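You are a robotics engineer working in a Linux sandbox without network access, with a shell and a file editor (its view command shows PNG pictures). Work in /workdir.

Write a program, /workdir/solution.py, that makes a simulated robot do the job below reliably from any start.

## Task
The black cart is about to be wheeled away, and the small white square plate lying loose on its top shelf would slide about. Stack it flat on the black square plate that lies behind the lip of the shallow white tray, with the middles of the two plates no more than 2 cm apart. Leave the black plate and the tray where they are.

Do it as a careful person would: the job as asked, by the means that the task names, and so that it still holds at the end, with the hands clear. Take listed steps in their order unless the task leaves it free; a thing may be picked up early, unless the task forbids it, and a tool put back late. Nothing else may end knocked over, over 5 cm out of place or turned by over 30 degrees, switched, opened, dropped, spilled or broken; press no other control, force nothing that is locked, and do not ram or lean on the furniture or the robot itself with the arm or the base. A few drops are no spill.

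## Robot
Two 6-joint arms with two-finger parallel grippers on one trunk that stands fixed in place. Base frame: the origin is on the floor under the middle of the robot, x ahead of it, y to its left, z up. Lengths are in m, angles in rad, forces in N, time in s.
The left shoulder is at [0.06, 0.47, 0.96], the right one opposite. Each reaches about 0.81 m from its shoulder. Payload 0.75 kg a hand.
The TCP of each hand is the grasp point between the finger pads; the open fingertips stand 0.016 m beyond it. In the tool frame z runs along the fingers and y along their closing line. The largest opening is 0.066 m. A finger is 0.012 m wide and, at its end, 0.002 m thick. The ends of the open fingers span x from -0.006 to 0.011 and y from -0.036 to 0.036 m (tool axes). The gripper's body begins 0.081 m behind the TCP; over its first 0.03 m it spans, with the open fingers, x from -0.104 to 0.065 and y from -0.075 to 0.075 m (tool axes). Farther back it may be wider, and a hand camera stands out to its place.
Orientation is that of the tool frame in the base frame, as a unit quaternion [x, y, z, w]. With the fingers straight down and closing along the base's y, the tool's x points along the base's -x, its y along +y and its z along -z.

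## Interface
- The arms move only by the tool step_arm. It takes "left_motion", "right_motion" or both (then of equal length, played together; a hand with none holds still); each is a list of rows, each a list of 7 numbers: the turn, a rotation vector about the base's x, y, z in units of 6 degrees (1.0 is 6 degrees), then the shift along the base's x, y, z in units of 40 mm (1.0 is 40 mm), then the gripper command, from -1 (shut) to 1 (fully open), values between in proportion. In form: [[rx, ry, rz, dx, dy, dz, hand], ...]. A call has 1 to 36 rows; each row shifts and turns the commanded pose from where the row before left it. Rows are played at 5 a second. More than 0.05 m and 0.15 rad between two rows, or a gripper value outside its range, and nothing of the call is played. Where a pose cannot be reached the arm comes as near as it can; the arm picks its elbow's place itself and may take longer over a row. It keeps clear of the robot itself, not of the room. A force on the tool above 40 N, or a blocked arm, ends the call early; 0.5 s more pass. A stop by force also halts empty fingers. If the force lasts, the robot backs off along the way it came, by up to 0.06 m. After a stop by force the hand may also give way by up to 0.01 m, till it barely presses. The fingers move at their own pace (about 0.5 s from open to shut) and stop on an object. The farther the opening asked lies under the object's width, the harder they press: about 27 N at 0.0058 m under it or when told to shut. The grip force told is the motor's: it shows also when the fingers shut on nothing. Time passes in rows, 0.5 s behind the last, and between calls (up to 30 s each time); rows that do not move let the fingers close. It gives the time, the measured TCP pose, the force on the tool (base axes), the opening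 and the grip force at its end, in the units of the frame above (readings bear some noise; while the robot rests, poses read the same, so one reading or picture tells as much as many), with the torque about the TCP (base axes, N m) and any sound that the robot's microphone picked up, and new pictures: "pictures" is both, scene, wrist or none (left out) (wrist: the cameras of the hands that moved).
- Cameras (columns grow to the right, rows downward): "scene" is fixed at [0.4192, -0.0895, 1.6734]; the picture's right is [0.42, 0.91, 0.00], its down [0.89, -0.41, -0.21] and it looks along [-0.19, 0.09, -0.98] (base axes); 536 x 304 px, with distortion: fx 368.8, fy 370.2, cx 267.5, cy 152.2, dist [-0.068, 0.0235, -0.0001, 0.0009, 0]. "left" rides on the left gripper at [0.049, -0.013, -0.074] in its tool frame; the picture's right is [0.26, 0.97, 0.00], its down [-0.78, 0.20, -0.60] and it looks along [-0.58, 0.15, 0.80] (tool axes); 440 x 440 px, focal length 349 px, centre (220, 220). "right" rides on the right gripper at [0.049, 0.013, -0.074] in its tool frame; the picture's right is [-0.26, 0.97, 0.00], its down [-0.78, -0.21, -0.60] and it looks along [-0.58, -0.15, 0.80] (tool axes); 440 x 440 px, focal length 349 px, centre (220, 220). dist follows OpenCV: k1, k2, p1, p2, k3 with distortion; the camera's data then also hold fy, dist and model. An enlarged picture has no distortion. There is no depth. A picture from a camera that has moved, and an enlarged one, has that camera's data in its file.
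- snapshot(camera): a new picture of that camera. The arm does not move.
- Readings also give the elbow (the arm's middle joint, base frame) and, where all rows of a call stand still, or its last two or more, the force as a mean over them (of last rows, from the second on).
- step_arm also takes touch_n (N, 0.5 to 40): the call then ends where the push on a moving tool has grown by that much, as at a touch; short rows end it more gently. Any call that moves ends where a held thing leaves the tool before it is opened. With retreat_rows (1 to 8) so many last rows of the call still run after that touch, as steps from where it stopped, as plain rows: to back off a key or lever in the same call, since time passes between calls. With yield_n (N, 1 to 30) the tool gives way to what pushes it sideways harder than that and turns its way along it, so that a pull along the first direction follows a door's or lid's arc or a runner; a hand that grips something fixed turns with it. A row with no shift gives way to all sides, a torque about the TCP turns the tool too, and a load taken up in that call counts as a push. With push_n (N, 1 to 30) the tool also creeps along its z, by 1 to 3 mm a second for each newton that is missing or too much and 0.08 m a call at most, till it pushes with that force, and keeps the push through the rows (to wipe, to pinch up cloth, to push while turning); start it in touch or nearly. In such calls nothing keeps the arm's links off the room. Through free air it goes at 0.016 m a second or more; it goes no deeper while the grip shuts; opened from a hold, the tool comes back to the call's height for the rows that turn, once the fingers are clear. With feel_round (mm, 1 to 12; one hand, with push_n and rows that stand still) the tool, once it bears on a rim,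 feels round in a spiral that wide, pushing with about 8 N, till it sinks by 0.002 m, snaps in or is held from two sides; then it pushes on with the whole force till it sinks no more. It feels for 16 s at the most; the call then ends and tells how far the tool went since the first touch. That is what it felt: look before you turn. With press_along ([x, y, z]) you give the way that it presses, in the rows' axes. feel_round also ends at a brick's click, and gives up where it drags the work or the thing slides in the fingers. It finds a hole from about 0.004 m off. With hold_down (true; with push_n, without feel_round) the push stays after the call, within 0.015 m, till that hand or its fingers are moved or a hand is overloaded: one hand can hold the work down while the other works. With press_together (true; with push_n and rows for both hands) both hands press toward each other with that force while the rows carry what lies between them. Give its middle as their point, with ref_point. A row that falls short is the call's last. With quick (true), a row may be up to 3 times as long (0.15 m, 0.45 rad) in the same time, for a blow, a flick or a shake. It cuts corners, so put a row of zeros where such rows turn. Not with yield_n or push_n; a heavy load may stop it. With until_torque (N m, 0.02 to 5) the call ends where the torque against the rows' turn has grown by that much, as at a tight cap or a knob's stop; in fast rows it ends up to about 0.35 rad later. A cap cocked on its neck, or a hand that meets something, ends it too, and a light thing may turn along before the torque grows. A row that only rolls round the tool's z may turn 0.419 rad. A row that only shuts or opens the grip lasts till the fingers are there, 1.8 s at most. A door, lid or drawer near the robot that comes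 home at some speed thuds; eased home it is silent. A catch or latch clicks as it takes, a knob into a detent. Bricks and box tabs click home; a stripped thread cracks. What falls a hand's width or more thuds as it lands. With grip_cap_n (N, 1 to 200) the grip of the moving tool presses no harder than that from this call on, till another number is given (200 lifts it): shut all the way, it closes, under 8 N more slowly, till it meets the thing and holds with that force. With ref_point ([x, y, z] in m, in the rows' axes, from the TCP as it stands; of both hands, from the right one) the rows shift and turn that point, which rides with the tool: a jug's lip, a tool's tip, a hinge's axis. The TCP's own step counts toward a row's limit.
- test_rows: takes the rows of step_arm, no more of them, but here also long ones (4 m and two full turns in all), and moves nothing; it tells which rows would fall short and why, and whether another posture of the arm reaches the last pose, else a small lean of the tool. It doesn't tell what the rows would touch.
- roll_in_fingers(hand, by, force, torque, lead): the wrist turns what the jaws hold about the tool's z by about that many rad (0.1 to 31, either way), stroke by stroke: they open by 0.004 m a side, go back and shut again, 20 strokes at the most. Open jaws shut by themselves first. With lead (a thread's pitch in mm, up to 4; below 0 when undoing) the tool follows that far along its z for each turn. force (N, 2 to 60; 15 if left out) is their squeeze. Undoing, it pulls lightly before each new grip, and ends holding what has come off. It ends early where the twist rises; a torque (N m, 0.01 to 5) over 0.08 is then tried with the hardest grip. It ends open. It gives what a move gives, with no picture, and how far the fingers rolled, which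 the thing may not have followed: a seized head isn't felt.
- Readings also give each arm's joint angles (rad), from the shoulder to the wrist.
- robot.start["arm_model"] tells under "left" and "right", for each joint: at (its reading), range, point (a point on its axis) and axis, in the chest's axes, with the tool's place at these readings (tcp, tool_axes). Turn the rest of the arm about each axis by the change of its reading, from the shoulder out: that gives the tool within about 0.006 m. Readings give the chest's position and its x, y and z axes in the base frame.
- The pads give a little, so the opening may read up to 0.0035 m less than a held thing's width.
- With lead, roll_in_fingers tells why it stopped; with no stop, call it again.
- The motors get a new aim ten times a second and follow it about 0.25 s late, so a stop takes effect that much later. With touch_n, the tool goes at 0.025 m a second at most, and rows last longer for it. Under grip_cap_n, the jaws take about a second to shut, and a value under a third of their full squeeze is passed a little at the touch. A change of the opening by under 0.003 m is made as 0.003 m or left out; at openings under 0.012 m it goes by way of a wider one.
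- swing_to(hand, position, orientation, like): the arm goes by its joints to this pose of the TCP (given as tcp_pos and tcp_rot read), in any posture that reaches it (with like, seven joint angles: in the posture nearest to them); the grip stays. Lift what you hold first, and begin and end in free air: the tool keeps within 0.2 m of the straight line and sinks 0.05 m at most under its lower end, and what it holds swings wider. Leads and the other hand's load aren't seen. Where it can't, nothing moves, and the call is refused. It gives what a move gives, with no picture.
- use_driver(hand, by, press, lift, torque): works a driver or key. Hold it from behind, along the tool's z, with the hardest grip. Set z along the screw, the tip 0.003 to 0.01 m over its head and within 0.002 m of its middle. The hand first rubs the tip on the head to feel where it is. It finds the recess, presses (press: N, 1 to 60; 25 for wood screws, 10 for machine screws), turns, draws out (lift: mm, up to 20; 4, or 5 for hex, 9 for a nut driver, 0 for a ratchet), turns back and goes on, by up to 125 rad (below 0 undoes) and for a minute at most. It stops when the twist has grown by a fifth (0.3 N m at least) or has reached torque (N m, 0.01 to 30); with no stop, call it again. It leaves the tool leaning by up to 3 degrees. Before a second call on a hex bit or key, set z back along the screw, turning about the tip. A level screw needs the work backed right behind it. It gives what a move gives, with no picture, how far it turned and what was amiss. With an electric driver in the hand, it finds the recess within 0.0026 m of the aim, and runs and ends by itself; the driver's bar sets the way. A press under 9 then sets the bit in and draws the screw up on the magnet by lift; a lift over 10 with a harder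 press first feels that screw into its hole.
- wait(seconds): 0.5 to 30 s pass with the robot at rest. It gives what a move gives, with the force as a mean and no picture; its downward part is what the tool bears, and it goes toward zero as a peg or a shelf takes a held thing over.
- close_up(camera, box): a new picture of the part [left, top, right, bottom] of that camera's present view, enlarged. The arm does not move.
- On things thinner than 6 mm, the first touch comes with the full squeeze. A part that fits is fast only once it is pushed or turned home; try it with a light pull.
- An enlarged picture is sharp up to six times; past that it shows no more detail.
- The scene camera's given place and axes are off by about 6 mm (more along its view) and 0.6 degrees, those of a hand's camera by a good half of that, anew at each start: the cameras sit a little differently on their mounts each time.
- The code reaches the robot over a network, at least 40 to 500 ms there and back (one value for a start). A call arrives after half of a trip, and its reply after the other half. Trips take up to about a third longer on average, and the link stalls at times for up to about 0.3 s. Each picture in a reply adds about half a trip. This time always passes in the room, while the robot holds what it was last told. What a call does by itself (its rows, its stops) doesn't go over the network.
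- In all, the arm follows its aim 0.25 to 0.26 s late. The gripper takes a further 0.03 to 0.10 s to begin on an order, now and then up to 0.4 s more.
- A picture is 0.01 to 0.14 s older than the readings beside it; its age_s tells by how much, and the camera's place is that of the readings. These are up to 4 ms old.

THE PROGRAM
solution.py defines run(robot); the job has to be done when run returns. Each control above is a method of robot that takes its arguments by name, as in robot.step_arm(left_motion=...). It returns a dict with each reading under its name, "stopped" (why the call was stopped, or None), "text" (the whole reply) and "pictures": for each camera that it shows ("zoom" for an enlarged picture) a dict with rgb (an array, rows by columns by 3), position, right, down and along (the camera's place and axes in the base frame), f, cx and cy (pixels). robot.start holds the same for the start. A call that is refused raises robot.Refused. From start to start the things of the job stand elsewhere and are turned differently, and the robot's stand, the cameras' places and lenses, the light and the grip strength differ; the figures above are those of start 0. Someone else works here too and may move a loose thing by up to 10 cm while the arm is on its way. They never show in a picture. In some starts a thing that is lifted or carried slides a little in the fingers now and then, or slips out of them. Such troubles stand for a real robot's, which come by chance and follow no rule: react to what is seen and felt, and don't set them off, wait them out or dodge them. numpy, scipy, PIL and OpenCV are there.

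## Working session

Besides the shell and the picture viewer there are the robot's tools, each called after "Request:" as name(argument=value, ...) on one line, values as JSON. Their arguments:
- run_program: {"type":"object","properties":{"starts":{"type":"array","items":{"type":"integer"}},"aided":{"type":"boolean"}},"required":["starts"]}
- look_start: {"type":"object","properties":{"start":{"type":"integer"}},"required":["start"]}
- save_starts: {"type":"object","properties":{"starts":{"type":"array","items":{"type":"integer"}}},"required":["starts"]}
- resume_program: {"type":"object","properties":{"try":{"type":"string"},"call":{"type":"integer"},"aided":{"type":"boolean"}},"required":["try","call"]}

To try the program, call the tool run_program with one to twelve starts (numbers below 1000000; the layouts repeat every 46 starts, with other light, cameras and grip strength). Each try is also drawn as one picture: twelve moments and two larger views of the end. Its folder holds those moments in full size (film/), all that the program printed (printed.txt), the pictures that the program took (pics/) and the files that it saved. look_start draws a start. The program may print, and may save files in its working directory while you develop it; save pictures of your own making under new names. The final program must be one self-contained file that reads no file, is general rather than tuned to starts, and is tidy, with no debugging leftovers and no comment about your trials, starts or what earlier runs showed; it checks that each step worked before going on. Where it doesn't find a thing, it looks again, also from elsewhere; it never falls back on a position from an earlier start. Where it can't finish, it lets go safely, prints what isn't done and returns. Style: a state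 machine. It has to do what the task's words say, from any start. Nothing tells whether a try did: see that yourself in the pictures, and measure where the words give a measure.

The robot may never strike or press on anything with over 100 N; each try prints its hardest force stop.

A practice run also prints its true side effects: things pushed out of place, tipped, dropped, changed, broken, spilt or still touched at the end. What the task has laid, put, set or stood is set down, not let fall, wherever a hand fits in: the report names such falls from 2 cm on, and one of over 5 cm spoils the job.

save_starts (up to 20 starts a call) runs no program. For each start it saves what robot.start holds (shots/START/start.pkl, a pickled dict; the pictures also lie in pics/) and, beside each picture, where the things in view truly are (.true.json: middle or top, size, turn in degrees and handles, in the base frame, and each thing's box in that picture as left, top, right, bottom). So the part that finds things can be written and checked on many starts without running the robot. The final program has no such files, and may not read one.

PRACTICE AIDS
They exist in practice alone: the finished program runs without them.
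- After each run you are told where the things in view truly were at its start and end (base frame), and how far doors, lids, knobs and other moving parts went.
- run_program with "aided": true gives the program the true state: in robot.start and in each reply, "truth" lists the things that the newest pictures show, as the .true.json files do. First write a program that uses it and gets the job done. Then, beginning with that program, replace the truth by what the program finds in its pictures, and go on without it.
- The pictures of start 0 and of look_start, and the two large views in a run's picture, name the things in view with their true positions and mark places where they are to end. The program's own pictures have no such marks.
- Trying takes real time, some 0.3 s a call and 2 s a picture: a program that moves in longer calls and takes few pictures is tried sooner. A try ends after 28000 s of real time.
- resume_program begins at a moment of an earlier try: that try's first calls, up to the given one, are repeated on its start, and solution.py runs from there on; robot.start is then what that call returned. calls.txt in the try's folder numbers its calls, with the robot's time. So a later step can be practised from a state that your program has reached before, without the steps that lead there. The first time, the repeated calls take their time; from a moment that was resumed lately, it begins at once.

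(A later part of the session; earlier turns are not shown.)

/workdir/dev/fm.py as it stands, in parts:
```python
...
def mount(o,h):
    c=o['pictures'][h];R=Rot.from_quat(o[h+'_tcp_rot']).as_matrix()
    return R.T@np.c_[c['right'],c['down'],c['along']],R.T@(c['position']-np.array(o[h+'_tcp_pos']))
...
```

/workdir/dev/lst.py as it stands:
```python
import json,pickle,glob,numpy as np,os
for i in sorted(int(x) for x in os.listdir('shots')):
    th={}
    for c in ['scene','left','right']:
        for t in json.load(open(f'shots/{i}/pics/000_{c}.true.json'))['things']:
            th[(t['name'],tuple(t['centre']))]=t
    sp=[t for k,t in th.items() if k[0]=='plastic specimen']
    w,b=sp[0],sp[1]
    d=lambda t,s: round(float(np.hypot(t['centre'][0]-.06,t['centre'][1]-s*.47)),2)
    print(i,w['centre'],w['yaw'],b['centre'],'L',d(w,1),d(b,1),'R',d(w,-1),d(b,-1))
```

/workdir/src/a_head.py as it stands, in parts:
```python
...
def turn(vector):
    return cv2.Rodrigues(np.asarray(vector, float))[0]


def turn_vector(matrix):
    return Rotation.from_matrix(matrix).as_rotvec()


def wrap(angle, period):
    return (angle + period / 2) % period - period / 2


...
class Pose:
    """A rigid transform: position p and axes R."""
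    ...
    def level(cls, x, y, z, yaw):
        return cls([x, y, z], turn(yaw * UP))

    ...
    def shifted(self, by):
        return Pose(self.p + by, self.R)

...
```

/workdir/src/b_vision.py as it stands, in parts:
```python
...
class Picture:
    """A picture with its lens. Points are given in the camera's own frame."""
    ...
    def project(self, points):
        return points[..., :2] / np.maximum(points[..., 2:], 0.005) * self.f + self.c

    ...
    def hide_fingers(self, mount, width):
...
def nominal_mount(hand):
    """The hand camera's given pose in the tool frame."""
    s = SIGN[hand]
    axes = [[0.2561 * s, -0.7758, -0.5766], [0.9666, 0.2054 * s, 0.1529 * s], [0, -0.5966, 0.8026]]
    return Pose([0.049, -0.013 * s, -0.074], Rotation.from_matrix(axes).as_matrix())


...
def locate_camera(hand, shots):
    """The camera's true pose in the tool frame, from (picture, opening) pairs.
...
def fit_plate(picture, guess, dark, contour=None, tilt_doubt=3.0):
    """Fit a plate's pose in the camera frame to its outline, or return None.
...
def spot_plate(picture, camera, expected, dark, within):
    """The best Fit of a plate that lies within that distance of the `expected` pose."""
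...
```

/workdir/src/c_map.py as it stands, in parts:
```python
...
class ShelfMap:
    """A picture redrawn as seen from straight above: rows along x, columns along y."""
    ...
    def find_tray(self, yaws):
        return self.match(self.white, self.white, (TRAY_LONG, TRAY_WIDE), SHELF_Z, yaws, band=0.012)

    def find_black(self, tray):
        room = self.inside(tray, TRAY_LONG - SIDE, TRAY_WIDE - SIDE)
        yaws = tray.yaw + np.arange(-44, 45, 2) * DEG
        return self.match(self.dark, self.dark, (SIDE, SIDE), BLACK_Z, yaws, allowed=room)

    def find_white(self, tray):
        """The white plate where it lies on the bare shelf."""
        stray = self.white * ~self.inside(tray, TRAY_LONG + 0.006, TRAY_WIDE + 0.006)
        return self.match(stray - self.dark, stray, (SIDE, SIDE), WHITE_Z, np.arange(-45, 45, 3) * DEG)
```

```bash
cd /workdir && python3 dev/lst.py; python3 -c "
import pickle,numpy as np
s=pickle.load(open('shots/0/start.pkl','rb'));print(s['arm_model']);print(s.keys())
for i in (1,2,8,47,1000):
    s=pickle.load(open(f'shots/{i}/start.pkl','rb'));print(s['chest position'],s['chest axes'],s['arm_model']['left']['point'][0],s['arm_model']['right']['point'][0], s['pictures']['scene']['position'])
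"; nproc; cat runs/006_start8/calls.txt | head -20; cat runs/006_start8/printed.txt | cut -c1-220 | head -50
```

```text
0 [0.383, 0.02, 0.853] 0.0 [0.441, -0.13, 0.857] L 0.55 0.71 R 0.59 0.51
1 [0.4, -0.166, 0.853] 0.0 [0.458, -0.316, 0.857] L 0.72 0.88 R 0.46 0.43
2 [0.374, 0.02, 0.853] 0.0 [0.432, -0.13, 0.857] L 0.55 0.71 R 0.58 0.5
3 [0.35, 0.145, 0.853] 0.0 [0.408, -0.005, 0.857] L 0.44 0.59 R 0.68 0.58
4 [0.511, 0.02, 0.853] 0.0 [0.569, -0.13, 0.857] L 0.64 0.79 R 0.67 0.61
5 [0.35, 0.208, 0.853] 0.0 [0.408, 0.058, 0.857] L 0.39 0.54 R 0.74 0.63
6 [0.339, 0.07, 0.853] 0.0 [0.397, -0.08, 0.857] L 0.49 0.65 R 0.61 0.52
7 [0.4, 0.104, 0.853] 0.0 [0.458, -0.046, 0.857] L 0.5 0.65 R 0.67 0.58
8 [0.564, 0.02, 0.853] 0.0 [0.622, -0.13, 0.857] L 0.68 0.82 R 0.7 0.66
9 [0.4, -0.134, 0.853] 0.0 [0.458, -0.284, 0.857] L 0.69 0.85 R 0.48 0.44
10 [0.376, 0.07, 0.853] 0.0 [0.434, -0.08, 0.857] L 0.51 0.67 R 0.63 0.54
11 [0.347, 0.07, 0.853] 0.0 [0.405, -0.08, 0.857] L 0.49 0.65 R 0.61 0.52
12 [0.3, 0.039, 0.853] 0.0 [0.358, -0.111, 0.857] L 0.49 0.65 R 0.56 0.47
13 [0.522, 0.02, 0.853] 0.0 [0.58, -0.13, 0.857] L 0.64 0.79 R 0.67 0.62
14 [0.35, 0.073, 0.853] 0.0 [0.408, -0.077, 0.857] L 0.49 0.65 R 0.62 0.52
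15 [0.513, -0.03, 0.853] 0.0 [0.571, -0.18, 0.857] L 0.67 0.83 R 0.63 0.59
16 [0.481, 0.02, 0.853] 0.0 [0.539, -0.13, 0.857] L 0.62 0.77 R 0.65 0.59
17 [0.4, 0.024, 0.853] 0.0 [0.458, -0.126, 0.857] L 0.56 0.72 R 0.6 0.53
18 [0.342, 0.07, 0.853] 0.0 [0.4, -0.08, 0.857] L 0.49 0.65 R 0.61 0.52
19 [0.366, 0.07, 0.853] 0.0 [0.424, -0.08, 0.857] L 0.5 0.66 R 0.62 0.53
20 [0.4, -0.104, 0.853] 0.0 [0.458, -0.254, 0.857] L 0.67 0.83 R 0.5 0.45
21 [0.533, 0.07, 0.853] 0.0 [0.591, -0.08, 0.857] L 0.62 0.76 R 0.72 0.66
22 [0.4, 0.234, 0.853] 0.0 [0.458, 0.084, 0.857] L 0.41 0.55 R 0.78 0.68
23 [0.297, 0.02, 0.853] 0.0 [0.355, -0.13, 0.857] L 0.51 0.67 R 0.54 0.45
24 [0.35, 0.175, 0.853] 0.0 [0.408, 0.025, 0.857] L 0.41 0.56 R 0.71 0.61
25 [0.493, 0.02, 0.853] 0.0 [0.551, -0.13, 0.857] L 0.62 0.78 R 0.65 0.6
26 [0.439, 0.02, 0.853] 0.0 [0.497, -0.13, 0.857] L 0.59 0.74 R 0.62 0.55
27 [0.35, -0.013, 0.853] 0.0 [0.408, -0.163, 0.857] L 0.56 0.72 R 0.54 0.46
28 [0.345, 0.07, 0.853] 0.0 [0.403, -0.08, 0.857] L 0.49 0.65 R 0.61 0.52
29 [0.396, 0.02, 0.853] 0.0 [0.454, -0.13, 0.857] L 0.56 0.72 R 0.59 0.52
30 [0.4, 0.22, 0.853] 0.0 [0.458, 0.07, 0.857] L 0.42 0.56 R 0.77 0.67
31 [0.35, 0.029, 0.853] 0.0 [0.408, -0.121, 0.857] L 0.53 0.69 R 0.58 0.49
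32 [0.35, -0.033, 0.853] 0.0 [0.408, -0.183, 0.857] L 0.58 0.74 R 0.52 0.45
33 [0.569, 0.07, 0.853] 0.0 [0.627, -0.08, 0.857] L 0.65 0.79 R 0.74 0.69
34 [0.35, 0.072, 0.853] 0.0 [0.408, -0.078, 0.857] L 0.49 0.65 R 0.61 0.52
35 [0.354, 0.07, 0.853] 0.0 [0.412, -0.08, 0.857] L 0.5 0.65 R 0.61 0.53
36 [0.4, 0.047, 0.853] 0.0 [0.458, -0.103, 0.857] L 0.54 0.7 R 0.62 0.54
37 [0.503, 0.07, 0.853] 0.0 [0.561, -0.08, 0.857] L 0.6 0.74 R 0.7 0.63
38 [0.508, 0.07, 0.853] 0.0 [0.566, -0.08, 0.857] L 0.6 0.75 R 0.7 0.64
39 [0.473, 0.02, 0.853] 0.0 [0.531, -0.13, 0.857] L 0.61 0.76 R 0.64 0.58
40 [0.35, -0.015, 0.853] 0.0 [0.408, -0.165, 0.857] L 0.57 0.72 R 0.54 0.46
41 [0.35, 0.066, 0.853] 0.0 [0.408, -0.084, 0.857] L 0.5 0.65 R 0.61 0.52
42 [0.323, -0.03, 0.853] 0.0 [0.381, -0.18, 0.857] L 0.56 0.72 R 0.51 0.43
43 [0.35, -0.015, 0.853] 0.0 [0.408, -0.165, 0.857] L 0.57 0.72 R 0.54 0.46
44 [0.35, 0.066, 0.853] 0.0 [0.408, -0.084, 0.857] L 0.5 0.65 R 0.61 0.52
45 [0.323, -0.03, 0.853] 0.0 [0.381, -0.18, 0.857] L 0.56 0.72 R 0.51 0.43
46 [0.383, 0.02, 0.853] 0.0 [0.441, -0.13, 0.857] L 0.55 0.71 R 0.59 0.51
47 [0.4, -0.166, 0.853] 0.0 [0.458, -0.316, 0.857] L 0.72 0.88 R 0.46 0.43
1000 [0.35, 0.072, 0.853] 0.0 [0.408, -0.078, 0.857] L 0.49 0.65 R 0.61 0.52
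1001 [0.354, 0.07, 0.853] 0.0 [0.412, -0.08, 0.857] L 0.5 0.65 R 0.61 0.53
54321 [0.35, 0.066, 0.853] 0.0 [0.408, -0.084, 0.857] L 0.5 0.65 R 0.61 0.52
999999 [0.35, 0.208, 0.853] 0.0 [0.408, 0.058, 0.857] L 0.39 0.54 R 0.74 0.63
{'left': {'at': [1.05662, 0.29636, 0.00017, 1.19293, 0.00105, 1.66557, 1.05558], 'range': [[-3.05433, 3.05433], [-1.81514, 1.22173], [0.0, 0.0], [0.03491, 3.10669], [-3.05433, 3.05433], [-1.8326, 2.19911], [-3.05433, 3.05433]], 'point': [[0.06, 0.47, -0.0481], [0.06, 0.47, 0.0], [0.06, 0.47, 0.0], [0.1311, 0.3441, 0.2695], [0.2292, 0.1706, 0.2858], [0.2782, 0.0838, 0.2939], [0.2774, 0.0849, 0.1892]], 'axis': [[0.0, 0.0, -1.0], [0.8707, 0.4919, 0.0], [0.0, 0.0, 0.0], [0.8707, 0.4919, 0.0], [-0.4902, 0.8678, -0.0814], [0.8707, 0.4918, -0.0011], [0.0074, -0.0109, 0.9999]], 'slides': [False, False, False, False, False, False, False], 'tcp': [0.2768, 0.086, 0.0942], 'tool_axes': [[-1.0, 0.0002, 0.0066], [0.0003, 0.9999, 0.0109], [-0.0066, 0.0109, -0.9999]]}, 'right': {'at': [0.72937, 0.21328, 0.0, 1.45019, 0.0007, 1.49453, 0.72641], 'range': [[-3.05433, 3.05433], [-1.81514, 1.22173], [0.0, 0.0], [0.03491, 3.10669], [-3.05433, 3.05433], [-1.8326, 2.19911], [-3.05433, 3.05433]], 'point': [[0.06, -0.47, -0.048], [0.06, -0.47, 0.0], [0.06, -0.47, 0.0], [0.1508, -0.3889, 0.2806], [0.2992, -0.2562, 0.2621], [0.3735, -0.1898, 0.2528], [0.3721, -0.1909, 0.1481]], 'axis': [[0.0, 0.0, 1.0], [-0.6664, 0.7456, 0.0], [0.0, 0.0, 0.0], [-0.6664, 0.7456, 0.0], [0.7424, 0.6635, -0.0927], [-0.6663, 0.7457, 0.0007], [-0.0128, -0.0105, -0.9999]], 'slides': [False, False, False, False, False, False, False], 'tcp': [0.371, -0.1919, 0.0531], 'tool_axes': [[-0.9999, -0.0021, 0.0121], [-0.0022, 0.9999, -0.0105], [-0.012, -0.0105, -0.9999]]}}
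dict_keys(['stopped', 'text', 'clock', 'left_tcp_pos', 'left_tcp_rot', 'left_contact_force', 'left_moment', 'left_width', 'left_gripper_force', 'left_joint angles', 'left_elbow', 'right_tcp_pos', 'right_tcp_rot', 'right_contact_force', 'right_moment', 'right_width', 'right_gripper_force', 'right_joint angles', 'right_elbow', 'chest position', 'chest axes', 'pictures', 'arm_model'])
[0.0, 0.0001, 0.9602] [[1.0, 0.0, 0.0], [0.0, 1.0, 0.0], [0.0, 0.0, 1.0]] [0.06, 0.47, -0.048] [0.06, -0.47, -0.0481] [-0.0188 -0.0106  1.8409]
[0.0001, 0.0002, 0.96] [[1.0, 0.0, 0.0], [0.0, 1.0, 0.0], [0.0, 0.0, 1.0]] [0.06, 0.47, -0.0481] [0.06, -0.47, -0.048] [0.4847 0.0527 1.6506]
[0.0002, -0.0, 0.9599] [[1.0, 0.0, 0.0], [0.0, 1.0, 0.0], [0.0, 0.0, 1.0]] [0.06, 0.47, -0.0481] [0.06, -0.47, -0.048] [0.5952 0.0047 1.6797]
[0.0, -0.0001, 0.96] [[1.0, 0.0, 0.0], [0.0, 1.0, 0.0], [0.0, 0.0, 1.0]] [0.06, 0.47, -0.048] [0.06, -0.47, -0.0481] [ 0.5105 -0.2977  1.668 ]
[-0.0001, -0.0, 0.9599] [[1.0, 0.0, 0.0], [0.0, 1.0, 0.0], [0.0, 0.0, 1.0]] [0.06, 0.47, -0.048] [0.06, -0.47, -0.0481] [0.0209 0.0826 1.9959]
2
1 1.3 s step_arm
2 5.7 s step_arm
3 8.0 s step_arm
4 10.3 s step_arm
5 12.0 s step_arm
6 16.9 s step_arm
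7 19.5 s step_arm
8 21.8 s step_arm
9 27.1 s step_arm
10 28.9 s step_arm
11 31.7 s step_arm
12 33.5 s step_arm
13 35.6 s step_arm
14 40.4 s step_arm
15 46.1 s step_arm
16 47.9 s step_arm
17 49.8 s step_arm
18 52.4 s step_arm
19 54.3 s step_arm
20 56.3 s step_arm
[array([0.564, 0.02 , 0.853]), array([ 0.622, -0.13 ,  0.857])]
go left t 1.3 cmd [0.3294 0.131  1.0702] err mm [-0.1  0.  -2.5] rot [ 0.2 -0.1 -0.1] F [-6.6, 9.1, -6.8] w 0.066 0.1 None
fing left t 5.7 cmd [0.33 0.62 1.05] err mm [-3.6 -1.3  5.7] rot [-1.1 -0.1 -0.1] F [-9.1, -5.6, -5.3] w 0.066 0.0 None
fing left t 8.0 cmd [0.33 0.62 1.05] err mm [-2.9  0.   5.5] rot [-1.  -0.2  0. ] F [-3.4, -3.0, -0.2] w 0.0461 0.1 None
fing left t 10.3 cmd [0.33 0.62 1.05] err mm [-2.4  0.4  4.7] rot [-1.1 -0.1  0. ] F [-9.9, -7.7, -6.7] w 0.0259 0.1 None
go right t 12.0 cmd [ 0.3181 -0.1555  1.0751] err mm [-0.7 -0.3 -4.3] rot [-0.3  0.3  0.1] F [-6.9, -9.2, -9.9] w 0.066 0.0 None
fing right t 16.9 cmd [ 0.33 -0.72  1.05] err mm [-2.2  3.6  3.6] rot [ 1.3 -0.1  0. ] F [-11.4, 10.2, -9.5] w 0.066 0.0 None
fing right t 19.5 cmd [ 0.33 -0.72  1.05] err mm [-2.3  2.3  3.6] rot [ 1.4 -0.2 -0.1] F [-9.6, 10.2, -9.2] w 0.0461 0.2 None
fing right t 21.8 cmd [ 0.33 -0.72  1.05] err mm [-2.7  2.1  3.7] rot [ 1.5 -0.2 -0.1] F [-10.2, 10.0, -8.0] w 0.0259 0.1 None
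go left t 27.1 cmd [0.4894 0.0585 0.99  ] err mm [-2.1  3.6 -0.5] rot [-0.1  0.3 -0.4] F [-13.0, 17.2, -5.1] w 0.066 0.0 None
view0.581 left t 28.9 cmd [0.5004 0.02   0.9266] err mm [-2.1  4.2 -1.5] rot [ 0.1  0.5 -0.2] F [-15.2, 20.0, -1.7] w 0.066 0.0 None
view0.508 left t 31.7 cmd [0.5112 0.0643 0.9209] err mm [ -2.8   2.  -22.3] rot [ 0.8  2.3 -0.5] F [15.7, -16.0, -2.3] w 0.066 0.1 None
view0.532 left t 33.5 cmd [0.5347 0.0446 0.8951] err mm [-3.7  2.9 -1.7] rot [-0.7  0.7 -0.4] F [-15.3, 14.3, 0.1] w 0.066 0.1 None
go left t 35.6 cmd [0.5179 0.0917 1.    ] err mm [ -0.2  -2.  -20. ] rot [ 0.3  1.8 -0.5] F [15.5, -13.9, -0.2] w 0.066 0.0 None
go left t 40.4 cmd [0.33 0.62 1.05] err mm [-1.4 -2.1  3.4] rot [-1.4 -0.7  0.1] F [-8.8, -5.8, -6.8] w 0.066 0.0 None
go right t 46.1 cmd [ 0.5011 -0.063   0.99  ] err mm [-3.7 -3.5 -2.9] rot [-0.3  0.9  0.4] F [-14.8, -14.9, -3.4] w 0.066 0.1 None
view0.535 right t 47.9 cmd [ 0.5112 -0.0243  0.9209] err mm [-4.3 -4.7 -2.8] rot [-0.4  1.1  0.4] F [-14.3, -15.5, -0.2] w 0.066 0.1 None
view0.559 right t 49.8 cmd [ 0.5347 -0.0046  0.8951] err mm [-5.2 -1.4 -2.8] rot [0.  0.7 0.4] F [-20.5, -19.9, -2.1] w 0.066 0.0 None
go right t 52.4 cmd [ 0.5439 -0.1673  0.99  ] err mm [ -1.9   3.  -18.1] rot [-0.7  1.5  0.8] F [13.6, 10.8, -0.9] w 0.066 0.0 None
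view0.543 right t 54.3 cmd [ 0.5584 -0.13    0.9306] err mm [-5.4 -4.1 -1.4] rot [-0.1  0.9  0.2] F [-17.3, -14.8, -1.0] w 0.066 0.0 None
view0.558 right t 56.3 cmd [ 0.5866 -0.13    0.9024] err mm [-7.1 -1.4 -2.1] rot [-0.1  0.7  0.2] F [-20.2, -14.3, -0.1] w 0.066 0.2 None
view0.493 right t 58.9 cmd [ 0.5692 -0.1743  0.9249] err mm [ -3.9   1.1 -17.9] rot [-0.5  2.1  0.5] F [19.2, 11.0, -2.9] w 0.066 0.0 None
view0.517 right t 60.9 cmd [ 0.5927 -0.1546  0.8991] err mm [-7.  -3.  -2.1] rot [0.1 1.1 0.4] F [-18.4, -10.1, 0.7] w 0.066 0.0 None
go right t 63.0 cmd [ 0.5716 -0.2     1.    ] err mm [ -0.9   2.4 -18.2] rot [0.  2.2 0.4] F [12.9, 6.7, -2.5] w 0.066 0.0 None
go right t 68.0 cmd [ 0.33 -0.72  1.05] err mm [-2.6  3.5  2. ] rot [ 1.1 -0.3  0.1] F [-11.0, 10.9, -9.0] w 0.066 0.0 None
str0.500 left t 72.1 cmd [0.4266 0.195  0.96  ] err mm [-3.1  4.   2.3] rot [-0.6 -0.1  0.1] F [-12.7, 9.8, -2.8] w 0.066 0.0 None
str0.560 left t 73.9 cmd [0.4785 0.1562 0.96  ] err mm [-3.   3.6  1.1] rot [-0.5  0.   0.1] F [-16.9, 13.4, -5.3] w 0.066 0.1 None
str0.570 left t 75.8 cmd [0.487  0.1497 0.96  ] err mm [-2.3  2.8  1.1] rot [-0.5  0.   0.1] F [-19.8, 15.1, -6.5] w 0.066 0.0 None
str0.580 left t 77.7 cmd [0.4955 0.1433 0.96  ] err mm [-2.6  3.   0.7] rot [-0.5  0.   0.1] F [-20.4, 16.2, -6.6] w 0.066 0.0 None
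str0.590 left t 79.5 cmd [0.5041 0.137  0.96  ] err mm [-2.4  2.4  0.6] rot [-0.5  0.   0.1] F [-21.9, 17.9, -7.5] w 0.066 0.0 None
str0.595 left t 81.4 cmd [0.5083 0.1338 0.96  ] err mm [-2.4  2.4 -0.2] rot [-0.5  0.1  0.1] F [-22.6, 18.7, -7.3] w 0.066 0.1 None
str0.600 left t 83.3 cmd [0.5125 0.1306 0.96  ] err mm [-2.3  2.2  0.7] rot [-0.5  0.   0.1] F [-22.9, 18.5, -7.5] w 0.066 0.1 None
str0.595 left t 85.1 cmd [0.5083 0.1338 0.96  ] err mm [ -2.3   2.1 -21.8] rot [1.  2.1 0.1] F [29.9, -21.1, 5.1] w 0.066 0.1 None
str0.590 left t 87.0 cmd [0.5041 0.137  0.96  ] err mm [ -2.1   2.2 -21.6] rot [1.  2.1 0.1] F [27.8, -20.9, 3.9] w 0.066 0.1 None
str0.580 left t 88.9 cmd [0.4955 0.1433 0.96  ] err mm [ -2.1   2.  -19.9] rot [0.9 1.8 0.1] F [25.9, -18.9, 3.9] w 0.066 0.0 None
str0.570 left t 90.8 cmd [0.487  0.1497 0.96  ] err mm [ -2.    1.8 -18.5] rot [0.9 1.8 0.2] F [23.9, -16.8, 3.2] w 0.066 0.2 None
str0.560 left t 92.6 cmd [0.4785 0.1562 0.96  ] err mm [ -2.1   1.5 -17.6] rot [0.8 1.8 0.2] F [22.9, -16.6, 1.7] w 0.066 0.1 None
str0.500 left t 94.4 cmd [0.4266 0.195  0.96  ] err mm [ -1.8   0.5 -11.9] rot [0.6 1.5 0.2] F [15.5, -12.1, 1.7] w 0.066 0.1 None
```

```bash
cd /workdir && cat > dev/an4.py <<'E'
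import glob,pickle,sys,numpy as np
sys.path.insert(0,'dev');from kin import *
for r in sorted(glob.glob('runs/00[67]*')):
    log=pickle.load(open(r+'/log.pkl','rb'))
    for h,s in(('left',1),('right',-1)):
        B={}
        for t,hh,cp,cR,o in log:
            if hh!=h or h+'_tcp_pos' not in o:continue
            R=Rot.from_quat(o[h+'_tcp_rot']).as_matrix();w=np.array(o[h+'_tcp_pos'])-.2*R[:,2]-[.06,.47*s,.96]
            k=round(np.linalg.norm(w)/.02)*2;B[k]=max(B.get(k,0),np.linalg.norm(o[h+'_contact_force']))
        print(r,h,' '.join('%d:%.0f'%(k,B[k]) for k in sorted(B) if k>=44))
E
python3 dev/an4.py; grep -h -i "stop" runs/007*/out.txt | cut -c1-600 | head -5
```

```text
runs/006_start12 left 44:16 46:14 48:21 50:21 52:22 54:22 56:33 58:37 60:40
runs/006_start12 right 44:17 46:16 48:17 50:18 54:23 56:27 58:31
runs/006_start22 left 44:15 48:21 50:20 52:24 56:32 58:37 60:38
runs/006_start22 right 48:16 50:17 52:22 54:23 60:7
runs/006_start27 left 50:20 52:24 54:27 56:31 58:37 60:37
runs/006_start27 right 44:18 46:17 48:18 50:22 52:24 54:23 56:25
runs/006_start3 left 44:16 46:14 50:18 52:22 54:18 56:28 58:33 60:35
runs/006_start3 right 44:16 48:17 52:22 54:25 56:24 58:30
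runs/006_start5 left 48:20 50:22 52:25 54:22 56:32 58:39 60:39
runs/006_start5 right 48:22 50:19 56:22 58:30 60:35
runs/006_start6 left 44:19 46:5 48:21 50:22 56:32 58:39 60:40
runs/006_start6 right 44:21 46:22 48:19 50:23 52:10 54:25 56:28
runs/006_start8 left 50:23 52:21 54:13 56:29 58:35 60:37
runs/006_start8 right 46:18 48:17 50:22 52:21 54:23 56:29
runs/006_start9 left 48:17 50:20 52:20 54:24 56:30 58:34 60:33
runs/006_start9 right 44:19 46:17 48:19 50:18
runs/007_start12 left 46:19 48:19 52:16 60:32
runs/007_start12 right 46:19 48:18 60:32
runs/007_start23 left 46:20 48:19 52:12 54:9 60:38
runs/007_start23 right 46:20 48:19 60:34
runs/007_start69 left 46:21 48:20 52:14 54:9 60:33
runs/007_start69 right 46:20 48:18 60:36
go left t 68.5 cmd [0.4  0.1  0.85] err mm [-0.4  2.4 81.3] rot [1.5 0.9 0.1] F [1.4, -1.3, 0.0] w 0.066 0.1 stopped in row 1 (left hand): the force on the tool changed by as much as was asked; the commanded pose now lies on the row's line, as far along as the tool got
stopped in row 1 (left hand): the force on the tool changed by as much as was asked; the commanded pose now lies on the row's line, as far along as the tool got
go left t 68.3 cmd [0.4  0.1  0.85] err mm [-0.1  2.2 81. ] rot [1.5 0.7 0.2] F [1.1, -0.2, -1.3] w 0.066 0.1 stopped in row 1 (left hand): the force on the tool changed by as much as was asked; the commanded pose now lies on the row's line, as far along as the tool got
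stopped in row 1 (left hand): the force on the tool changed by as much as was asked; the commanded pose now lies on the row's line, as far along as the tool got
go left t 70.1 cmd [0.4  0.1  0.85] err mm [ 2.3  2.5 84. ] rot [1.1 0.9 0.2] F [-5.0, 6.2, -4.5] w 0.066 0.0 stopped in row 1 (left hand): the force on the tool changed by as much as was asked; the commanded pose now lies on the row's line, as far along as the tool got
```

View /workdir/runs/006_start8/film.png

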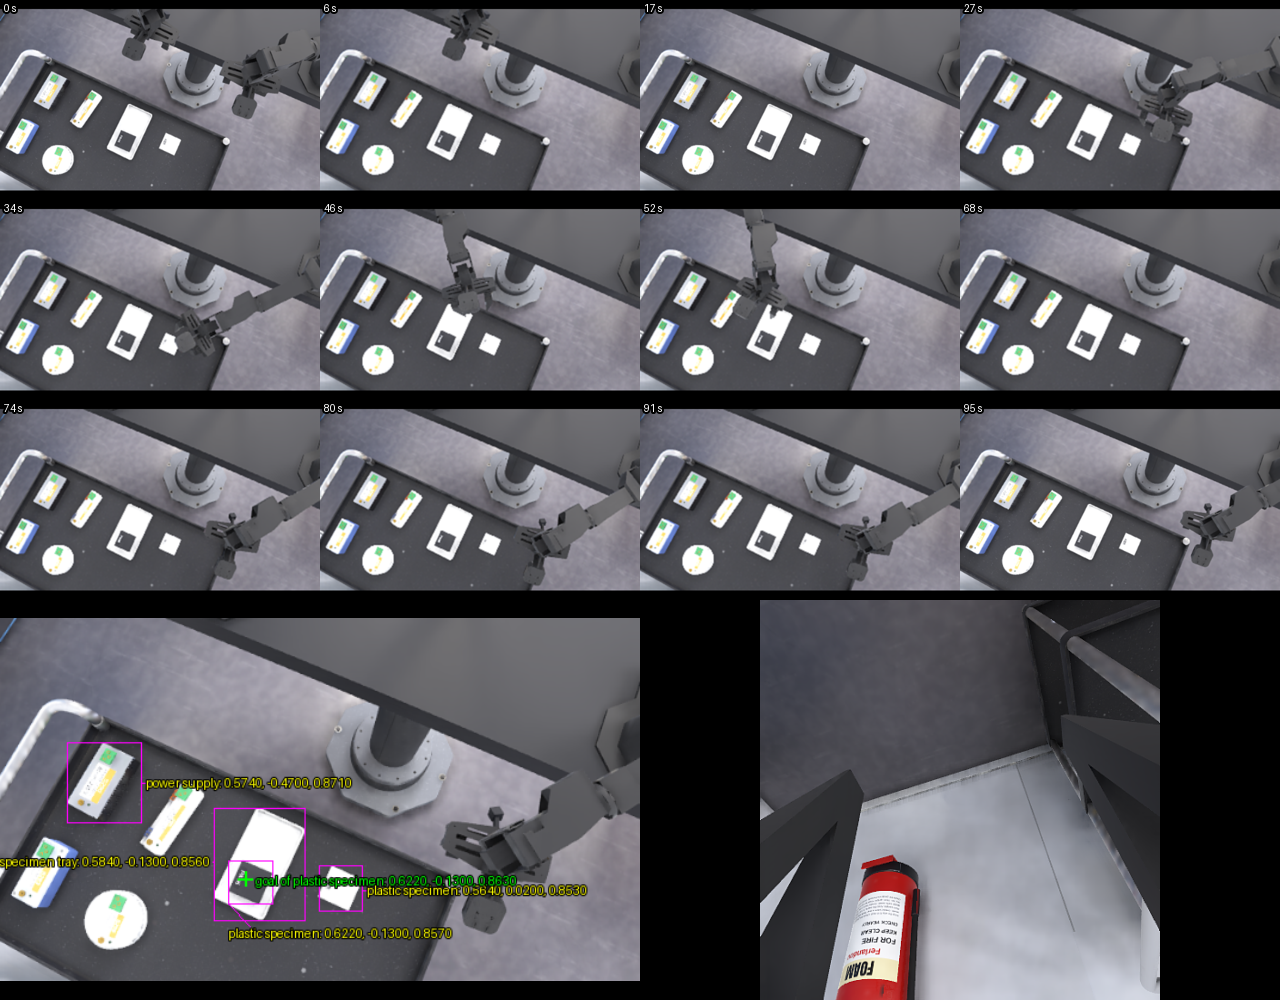

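```bash
cd /workdir && cat > src/d_arm.py <<'E'


# --------------------------------------------------------------------- arm

JOINTS = [0, 1, 3, 4, 5, 6]
JOINT_DOUBT = np.diag(np.array([0.7, 0.7, 0.7, 1.8, 1.3, 3.0]) * DEG) ** 2
OPEN, SHUT = 1.0, -1.0


class Interrupted(Exception):
    """A move ended early."""


def hand_axes(heading, lean):
    """Fingers down and leaning towards `heading`, with their closing line level."""
    return turn(heading * UP) @ turn([0, -lean, 0]) @ np.diag([-1.0, 1.0, -1.0])


def gap(a, b):
    """The shift and the turn that take pose a to pose b."""
    return np.r_[b.p - a.p, turn_vector(b.R @ a.R.T)]


class Arm:
    """One arm, moved by its true pose as far as that is known.

    True joint angles are the readings `q` plus `error`, which is learned from
    plates that are seen lying level at a known height. Each joint trails its
    command by its friction, so the commands lead by as much.
    """

    def __init__(self, robot, hand):
        self.robot, self.hand = robot, hand
        model, chest = robot.start["arm_model"][hand], np.array(robot.start["chest position"])
        self.posture = list(model["at"])
        self.pivots = np.array(model["point"])[JOINTS] + chest
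        self.axes = np.array(model["axis"])[JOINTS]
        self.tool = Pose(chest + model["tcp"], turn(turn_vector(np.transpose(model["tool_axes"]))))
        self.shoulder = self.pivots[1]
        self.error, self.doubt = np.zeros(6), JOINT_DOUBT
        self.way, self.trim = np.ones(6), np.zeros((2, 6))
        self.command, self.grip = None, OPEN
        self.mount, self.mount_quality = nominal_mount(hand), 0.0
        self.read(robot.start)
        self.q_sighted = self.q
        self.shots = [(Picture(robot.start["pictures"][hand]), self.width)]

    def forward(self, q):
        """The tool's pose at these joint angles, and its Jacobian."""
        link, axes, pivots = Pose([0, 0, 0]), [], []
        for axis, pivot, angle in zip(self.axes, self.pivots, q - np.array(self.posture)[JOINTS]):
            axes.append(link.R @ axis)
            pivots.append(link(pivot))
            link = link @ Pose(pivot, turn(axis * angle)) @ Pose(-pivot)
        pose = link @ self.tool
        return pose, np.c_[np.cross(axes, pose.p - pivots), axes].T

    def solve(self, goal, q):
        for _ in range(30):
            pose, jacobian = self.forward(q + self.error)
            miss = gap(pose, goal)
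            if np.abs(miss).max() < 1e-5:
                break
            step = np.linalg.solve(jacobian.T @ jacobian + 1e-5 * np.eye(6), jacobian.T @ miss)
            q = q + step * min(1, 0.2 / np.abs(step).max())
        return q

    def read(self, reply):
        q = np.array(reply[f"{self.hand}_joint angles"])[JOINTS]
        told = Pose(reply[f"{self.hand}_tcp_pos"],
                    Rotation.from_quat(reply[f"{self.hand}_tcp_rot"]).as_matrix())
        pose, jacobian = self.forward(q)
        weighted = jacobian.T * [25, 25, 25, 0.5, 0.5, 0.5]
        self.q = q + np.linalg.solve(weighted @ jacobian + np.eye(6), weighted @ gap(pose, told))
        self.width = reply[f"{self.hand}_width"]

    def pose_at(self, q):
        return self.forward(q + self.error)[0]

    @property
    def pose(self):
        return self.pose_at(self.q)

    @property
    def camera(self):
        return self.pose @ self.mount

    def to_wrist(self, pose):
        return pose([0, 0, -0.2]) - self.shoulder

    def stretch(self, pose):
        return float(np.linalg.norm(self.to_wrist(pose)))

    def drawn_in(self, pose, stretch):
        """The pose, shifted level towards the shoulder if it is stretched farther than that."""
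        x, y, z = self.to_wrist(pose)
        share = min(1, np.sqrt(stretch ** 2 - z ** 2) / np.hypot(x, y))
        return pose.shifted((share - 1) * np.array([x, y, 0]))

    def aim(self, q):
        """The pose to command so that the joints, going their present way, come to rest at q."""
        out = np.hypot(*self.to_wrist(self.forward(q)[0])[:2])
        sag = 1e-3 * np.array([0, -50 * out, -6, 0, -1.5, 0])
        friction = 1e-3 * np.array([2.5, 4 + 36 * out, 8.5, 3, 4, 2.5])
        return self.forward(q + sag + self.way * friction + np.where(self.way > 0, *self.trim))[0]

    def play(self, steps):
        rows = [[*(step[3:] / (6 * DEG)), *(step[:3] / 0.04), self.grip] for step in steps]
        for first in range(0, len(rows), 36):
            reply = self.robot.step_arm(
                **{f"{self.hand}_motion": np.array(rows[first:first + 36]).tolist()})
            self.read(reply)
            if reply["stopped"]:
                self.command = None
                raise Interrupted(reply["stopped"])

    def move(self, *goals, stride=0.012, touching=False):
        """Go straight from goal to goal, by `stride` a row."""
        aims, start, wanted, held = [self.command], self.pose, self.q, self.q
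        for goal in goals:
            goal = self.drawn_in(goal, MAX_STRETCH + 0.015)
            whole = gap(start, goal)
            for share in np.linspace(0, 1, rows_for(whole, stride) + 1)[1:]:
                wanted = self.solve(Pose(start.p + share * whole[:3],
                                         turn(share * whole[3:]) @ start.R), wanted)
                reverses = (wanted - held) * self.way < -0.0012
                if reverses.any():
                    self.way = np.where(reverses, -self.way, self.way)
                    aims.append(self.aim(held))
                held = np.where((wanted - held) * self.way > 0, wanted, held)
                aims.append(self.aim(held))
            start = goal
        steps = []
        for step in map(gap, aims, aims[1:]):
            count = rows_for(step, 0.045)
            steps += [step / count] * count
        self.command = aims[-1]
        self.play(steps + [np.zeros(6)])
        if not touching:
            self.trim += 0.6 * np.clip(held - self.q, -0.01, 0.01) * [self.way > 0, self.way < 0]

    def swing(self, pose):
        reply = self.robot.swing_to(hand=self.hand, position=pose.p.tolist(), like=self.posture,
                                    orientation=Rotation.from_matrix(pose.R).as_quat().tolist())
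        self.read(reply)
        self.command = None if reply["stopped"] else pose
        if reply["stopped"]:
            raise Interrupted(reply["stopped"])

    def set_grip(self, grip):
        self.grip = grip
        self.play([np.zeros(6)] * 4)

    @property
    def holding(self):
        return self.grip == SHUT and SIDE - 0.006 < self.width < SIDE + 0.003

    def picture(self):
        data = self.robot.snapshot(camera=self.hand)["pictures"][self.hand]
        if self.width > OPENING - 0.001 and (len(self.shots) < 3 or self.mount_quality < 0.9):
            self.shots = self.shots[-4:] + [(Picture(data), self.width)]
            self.mount, self.mount_quality = locate_camera(self.hand, self.shots)
        picture = Picture(data)
        picture.hide_fingers(self.mount, self.width)
        return picture

    def learn(self, seen, z):
        """Correct `error` by a plate, `seen` in the camera frame, that lies level at height z."""
        travel = np.abs(self.q - self.q_sighted).max()
        self.q_sighted = self.q
        doubt = self.doubt + JOINT_DOUBT * (0.002 + 0.1 * travel)
        pose, jacobian = self.forward(self.q + self.error)
        plate = self.camera @ seen
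        rise = jacobian[2] + np.cross(jacobian[3:].T, plate.p - pose.p)[:, 2]
        effect = np.vstack([rise, jacobian[3:5]])
        miss = np.r_[z - plate.p[2], np.cross(plate.R[:, 2], UP)[:2]]
        noise = np.diag([0.0007, 0.35 * DEG, 0.35 * DEG]) ** 2
        gain = doubt @ effect.T @ np.linalg.inv(effect @ doubt @ effect.T + noise)
        self.error = self.error + gain @ miss
        self.doubt = doubt - gain @ effect @ doubt
        plate = self.camera @ seen
        return Pose.level(*plate.p[:2], z, plate.yaw)

    def sight(self, expected, dark, within):
        """Look for a plate that lies level near the `expected` pose; its pose, or None."""
        picture = self.picture()
        fit = spot_plate(picture, self.camera, expected, dark, within)
        return fit and self.learn(fit.pose, expected.p[2])


def rows_for(step, stride):
    return max(1, int(np.ceil(max(np.linalg.norm(step[:3]) / stride, np.linalg.norm(step[3:]) / (3 * stride)))))
E
cat > src/e_plan.py <<'E'


# ---------------------------------------------------------------- planning

EASY_STRETCH, MAX_STRETCH = 0.52, 0.578
LEANS = np.array([0, 10, 20, 26, 32, 36, 40]) * DEG
SETBACKS = (0.0, 0.008, 0.015)
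SKEWS = np.array([0, -10, 10, -20, 20]) * DEG

Plan = namedtuple("Plan", "effort arm grasp plate goal")


def grasp_pose(lean, setback):
    """The tool in the plate's frame, its tips level with the underside, `setback` behind the middle."""
    axes = hand_axes(0, lean)
    tips = FINGER[:2] @ axes.T
    return Pose([-setback - tips[:, 0].mean(), 0, -THICK / 2 - tips[:, 2].min()], axes)


def facings(arm, plate, skews=(0,)):
    """The plate's frames whose x axis points away from the shoulder, each turned by the skews."""
    outward = np.arctan2(*(plate.p - arm.shoulder)[1::-1])
    for quarter, skew in itertools.product(range(4), skews):
        frame = plate @ Pose.level(0, 0, 0, quarter * np.pi / 2 + skew)
        aside = abs(wrap(frame.yaw - outward, 2 * np.pi))
        if aside < 90 * DEG:
            yield frame, 0.2 * aside ** 2 + (skew / (22 * DEG)) ** 2


def reach_effort(arm, pose):
    """Near full stretch the joints' friction reads as a force that stops the arm."""
    stretch = arm.stretch(pose)
    if stretch > MAX_STRETCH:
        return np.inf
    return (max(stretch - EASY_STRETCH, 0) / 0.035) ** 3


def plan_transfer(arm, plate, goal, skews=(0,)):
    """The easiest way for this arm to take the plate to the goal in one grip."""
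    best = Plan(np.inf, arm, None, None, None)
    starts, ends = list(facings(arm, plate)), list(facings(arm, goal, skews))
    for lean, setback in itertools.product(LEANS, SETBACKS):
        grasp = grasp_pose(lean, setback)
        awkward = 0.3 * lean + (lean / (35 * DEG)) ** 6 + (setback / 0.022) ** 2
        picks, puts = ([(frame, effort + reach_effort(arm, frame @ grasp)) for frame, effort in frames]
                       for frames in (starts, ends))
        for (start, pick), (end, put) in itertools.product(picks, puts):
            effort = awkward + pick + put + 0.3 * abs(wrap(end.yaw - start.yaw, 2 * np.pi))
            if effort < best.effort:
                best = Plan(effort, arm, grasp, start, end)
    return best
E
cat > dev/t5.py <<'E'
import glob,time,pickle,sys,os,json,types
exec(''.join(open(f).read() for f in sorted(glob.glob('src/[a-e]_*.py'))))
for i in range(43):
    st=pickle.load(open(f'shots/{i}/start.pkl','rb'));th=json.load(open(f'shots/{i}/pics/000_scene.true.json'))['things']
    r=types.SimpleNamespace(start=st);arms=[Arm(r,h) for h in SIGN]
    w,b=[Pose.level(*t['centre'],t['yaw']*DEG) for t in th[:2]]
    t0=time.time();p=min((plan_transfer(a,w,b.shifted(THICK*UP),SKEWS) for a in arms),key=lambda p:p.effort)
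    c=st['pictures']['scene']['position']
    if p.grasp is None:print(i,w.p,'none');continue
    print(i,w.p[:2],'%.2f %s lean %.0f back %.0f head %.0f %.0f  d %.3f %.3f'%(p.effort,p.arm.hand,180-p.grasp.tilt/DEG,-1e3*p.grasp(FINGER[:2].mean(0))[0],p.plate.yaw/DEG,p.goal.yaw/DEG,p.arm.stretch(p.plate@p.grasp),p.arm.stretch(p.goal@p.grasp)),'%.2fs'%(time.time()-t0),'cam',np.round(c-w.p,2))
E
python3 dev/t5.py
```

```text
0 [0.383 0.02 ] 0.51 right lean 20 back 0 head 90 92  d 0.538 0.481 0.01s cam [ 0.04 -0.11  0.82]
1 [ 0.4   -0.166] 0.14 right lean 0 back -0 head 0 2  d 0.471 0.445 0.01s cam [-0.42  0.16  0.99]
2 [0.374 0.02 ] 0.41 right lean 20 back 0 head 90 92  d 0.532 0.473 0.01s cam [0.11 0.03 0.8 ]
3 [0.35  0.145] 0.49 left lean 26 back 0 head -90 -88  d 0.383 0.525 0.01s cam [-0.22  0.07  0.8 ]
4 [0.511 0.02 ] 5.88 right lean 40 back 15 head 90 82  d 0.567 0.528 0.01s cam [0.29 0.26 1.35]
5 [0.35  0.208] 0.30 left lean 10 back 0 head -90 -88  d 0.383 0.525 0.01s cam [-0.18  0.07  0.83]
6 [0.339 0.07 ] 0.56 right lean 26 back 0 head 90 92  d 0.535 0.463 0.01s cam [-0.3   0.01  0.79]
7 [0.4   0.104] 2.11 left lean 32 back 15 head -90 -78  d 0.423 0.547 0.01s cam [-0.27 -0.07  0.8 ]
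8 [0.564 0.02  0.853] none
9 [ 0.4   -0.134] 0.16 right lean 0 back -0 head 0 2  d 0.492 0.457 0.01s cam [ 0.21 -0.03  0.78]
10 [0.376 0.07 ] 1.08 right lean 32 back 0 head 90 92  d 0.538 0.477 0.01s cam [ 0.12 -0.06  0.8 ]
11 [0.347 0.07 ] 0.65 right lean 26 back 0 head 90 92  d 0.540 0.469 0.01s cam [-0.19  0.04  0.81]
12 [0.3   0.039] 0.29 right lean 20 back 0 head 90 92  d 0.509 0.430 0.01s cam [-0.32  0.05  0.82]
13 [0.522 0.02 ] 7.66 right lean 40 back 15 head 90 2  d 0.576 0.503 0.01s cam [ 0.07 -0.25  0.79]
14 [0.35  0.073] 0.72 right lean 26 back 8 head 90 92  d 0.537 0.468 0.01s cam [-0.01 -0.11  0.83]
15 [ 0.513 -0.03 ] 2.24 right lean 36 back 8 head 0 2  d 0.549 0.481 0.01s cam [-0.2  -0.06  0.83]
16 [0.481 0.02 ] 2.97 right lean 36 back 15 head 90 92  d 0.553 0.530 0.01s cam [-0.2  -0.    0.82]
17 [0.4   0.024] 0.61 right lean 26 back 0 head 90 92  d 0.534 0.484 0.01s cam [ 0.06 -0.05  0.82]
18 [0.342 0.07 ] 0.59 right lean 26 back 0 head 90 92  d 0.537 0.465 0.01s cam [ 0.02 -0.    0.82]
19 [0.366 0.07 ] 0.92 right lean 26 back 8 head 90 92  d 0.543 0.478 0.01s cam [-0.04 -0.13  0.83]
20 [ 0.4   -0.104] 0.19 right lean 0 back -0 head 0 2  d 0.513 0.470 0.01s cam [-0.33  0.26  1.02]
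21 [0.533 0.07  0.853] none
22 [0.4   0.234] 0.35 left lean 20 back 0 head 0 2  d 0.371 0.519 0.01s cam [-0.03 -0.13  0.82]
23 [0.297 0.02 ] 0.22 right lean 10 back 0 head 90 92  d 0.524 0.441 0.01s cam [-0.2   0.08  0.81]
24 [0.35  0.175] 0.35 left lean 20 back 0 head -90 -88  d 0.379 0.520 0.01s cam [-0.21 -0.07  0.81]
25 [0.493 0.02 ] 4.02 right lean 36 back 15 head 90 82  d 0.562 0.519 0.01s cam [0.22 0.14 1.  ]
26 [0.439 0.02 ] 1.25 right lean 32 back 0 head 90 92  d 0.541 0.504 0.01s cam [0.09 0.17 0.77]
27 [ 0.35  -0.013] 0.28 right lean 10 back 0 head 90 92  d 0.523 0.458 0.01s cam [-0.28 -0.29  0.8 ]
28 [0.345 0.07 ] 0.63 right lean 26 back 0 head 90 92  d 0.539 0.468 0.01s cam [ 0.2  -0.04  0.77]
29 [0.396 0.02 ] 0.56 right lean 26 back 0 head 90 92  d 0.529 0.479 0.01s cam [ 0.09 -0.08  0.81]
30 [0.4  0.22] 0.39 left lean 20 back 0 head 0 2  d 0.380 0.529 0.01s cam [ 0.18 -0.08  0.78]
31 [0.35  0.029] 0.35 right lean 20 back 0 head 90 92  d 0.526 0.460 0.01s cam [-0.28 -0.25  0.79]
32 [ 0.35  -0.033] 0.30 right lean 10 back 0 head 90 92  d 0.507 0.446 0.01s cam [-0.28 -0.05  0.8 ]
33 [0.569 0.07  0.853] none
34 [0.35  0.072] 0.71 right lean 26 back 8 head 90 92  d 0.536 0.468 0.01s cam [0.12 0.04 0.79]
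35 [0.354 0.07 ] 0.72 right lean 26 back 8 head 90 92  d 0.537 0.469 0.01s cam [-0.19 -0.14  0.82]
36 [0.4   0.047] 1.06 right lean 26 back 8 head 90 92  d 0.546 0.492 0.01s cam [-0.2   0.03  0.81]
37 [0.503 0.07  0.853] none
38 [0.508 0.07  0.853] none
39 [0.473 0.02 ] 2.49 right lean 36 back 8 head 90 92  d 0.551 0.525 0.01s cam [ 0.17 -0.06  0.79]
40 [ 0.35  -0.015] 0.28 right lean 10 back 0 head 90 92  d 0.522 0.456 0.01s cam [-0.23 -0.08  0.83]
41 [0.35  0.066] 0.62 right lean 26 back 0 head 90 92  d 0.538 0.469 0.01s cam [-0.12 -0.16  0.82]
42 [ 0.323 -0.03 ] 0.23 right lean 0 back -0 head 90 92  d 0.526 0.450 0.01s cam [-0.23 -0.15  0.88]
```

```bash
cd /workdir && cat > src/f_job.py <<'E'


# --------------------------------------------------------------------- job

class Job:
    def __init__(self, robot):
        self.robot = robot
        self.arms = [Arm(robot, hand) for hand in SIGN]

    def run(self):
        for arm in self.arms:
            arm.swing(Pose([0.33, 0.55 * SIGN[arm.hand], 1.12], hand_axes(0, 0)))
        picture = Picture(self.robot.snapshot(camera="scene")["pictures"]["scene"])
        shelf = ShelfMap(picture, picture.pose, (0.55, -0.05), (0.4, 0.7), 0.003)
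        tray = shelf.find_tray(np.arange(-90, 90, 4) * DEG)
        white = shelf.find_white(tray.pose)
        shelf = ShelfMap(picture, picture.pose, tray.pose.p, (0.14, 0.14), 0.0015)
        tray = shelf.find_tray(tray.pose.yaw + np.arange(-4, 5) * DEG)
        black = shelf.find_black(tray.pose)
        note("scores", tray.score, white.score, black.score)
        plan = min((plan_transfer(arm, white.pose, black.pose.shifted(THICK * UP), SKEWS) for arm in self.arms), key=lambda p: p.effort)
        if plan.grasp is None:
            return
        arm, grasp = plan.arm, plan.grasp
        note(arm.hand, 180 - grasp.tilt / DEG, plan.plate.yaw / DEG, plan.goal.yaw / DEG)
        arm.picture()
        above = lambda plate, h: arm.drawn_in((plate @ grasp).shifted(h * UP), max(0.55, arm.stretch(plate @ grasp) + 0.005))
        black = plan.goal.shifted(-THICK * UP)
        arm.move(above(black, 0.16), stride=0.04)
        for h in (0.07, 0.03):
            arm.move(above(black, h))
            black = arm.sight(black, True, 0.06)
            note("black", black.p, black.yaw / DEG, arm.error / DEG, arm.mount_quality)
        anchor = arm.q, arm.pose.inv @ black.shifted(THICK * UP)
        plate = plan.plate
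        arm.move(above(black, 0.06), above(plate, 0.06), stride=0.025)
        plate = arm.sight(plate, False, 0.13)
        arm.move(above(plate, 0.028))
        def off(plate, grasp):
            tip = FINGER[:2].mean(axis=0)
            target = plate @ grasp
            return (arm.pose(tip) - target(tip)) @ plate.R, gap(target, arm.pose)[3:] @ plate.R
        for _ in range(12):
            plate = arm.sight(plate, False, 0.05)
            shift, twist = off(plate, grasp)
            note("servo", 1e3 * shift, twist / DEG, arm.error / DEG, 1e3 * arm.trim.ravel())
            aligned = (np.abs(shift) < [0.004, 0.0013, 0.016]).all() and (np.abs(twist) < [1 * DEG, 3 * DEG, 2 * DEG]).all()
            if shift[2] < 0.0025 and abs(shift[1]) < 0.0035:
                break
            if aligned:
                arm.move(above(plate, -0.003), stride=0.004, touching=True)
            else:
                arm.move(above(plate, 0.012), stride=0.005)
        arm.set_grip(SHUT)
        note("width", arm.width)
        picture = arm.picture()
        fit = fit_plate(picture, arm.mount.inv @ grasp.inv, False)
        fit = spot_plate(picture, arm.camera, plate, False, 0.03)
        note("gripped", fit and gap(grasp, (arm.mount @ fit.pose).inv) / [.001, .001, .001, DEG, DEG, DEG])
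        arm.move(above(plate, 0.03), stride=0.006)
        picture = arm.picture()
        fit = spot_plate(picture, arm.camera, arm.pose @ grasp.inv, False, 0.03)
        note("lifted", arm.width, fit and gap(grasp, (arm.mount @ fit.pose).inv) / [.001, .001, .001, DEG, DEG, DEG])
        if fit:
            grasp = (arm.mount @ fit.pose).inv
        goal = arm.pose_at(anchor[0]) @ anchor[1]
        arm.move(above(goal, 0.022))
        picture = arm.picture()
        note("over", arm.width, *[v / s for v, s in zip(off(goal, grasp), (1e-3, DEG))])
        arm.move(above(goal, 0.009), stride=0.005)
        picture = arm.picture()
        note("near", arm.width, *[v / s for v, s in zip(off(goal, grasp), (1e-3, DEG))])
        arm.move(above(goal, -0.004), stride=0.003, touching=True)
        picture = arm.picture()
        note("down", arm.width, *[v / s for v, s in zip(off(goal, grasp), (1e-3, DEG))])
        arm.set_grip(OPEN)
        picture = arm.picture()
        for h in (0.02, 0.05):
            arm.move(arm.pose.shifted(h * UP), stride=0.005)
            note("up", arm.width, *[v / s for v, s in zip(off(goal, grasp), (1e-3, DEG))])
            picture = arm.picture()
        arm.move(above(goal, 0.16), stride=0.03)
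        arm.swing(Pose([0.33, 0.55 * SIGN[arm.hand], 1.12], hand_axes(0, 0)))
        picture = Picture(self.robot.snapshot(camera="scene")["pictures"]["scene"])
        u, v = picture.project(picture.pose.inv(tray.pose.p))
        self.robot.close_up(camera="scene", box=[int(max(0, u - 88)), int(max(0, v - 50)), int(min(536, u + 88)), int(min(304, v + 50))])


def run(robot):
    Job(robot).run()
E
cat > dev/tail.py <<'E'


# ---- development logging
import pickle, traceback
np.set_printoptions(precision=1, suppress=True, linewidth=250)
_LOG = []
_OUT = open("out.txt", "w")
def note(*a):
    print(len(_LOG), *[("%.3f" % x if isinstance(x, (float, np.floating)) else x) for x in a], file=_OUT, flush=True)
class _Spy:
    def __init__(s, r):
        s._r = r; s.start = r.start
    def __getattr__(s, n):
        f = getattr(s._r, n)
        if n == "Refused": return f
        def g(**k):
            o = f(**k); _LOG.append((n, k, o))
            if o.get("stopped"): note("STOPPED", o["stopped"]); print("STOPPED", len(_LOG), o["stopped"][:150])
            return o
        return g
_run = run
def run(robot):
    try: _run(_Spy(robot))
    except Exception:
        note(traceback.format_exc()); print(traceback.format_exc()[-400:])
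    finally: pickle.dump((robot.start, _LOG), open("log.pkl", "wb"))
E
cat > dev/build.sh <<'E'
cd /workdir
if [ "$1" = final ]; then cat src/[a-z]_*.py | grep -v '^ *note(' > solution.py; else cat src/[a-z]_*.py dev/tail.py $1 > solution.py; fi
python3 -m py_compile solution.py && rm -rf __pycache__
E
sh dev/build.sh
```

```text
(no output)
```

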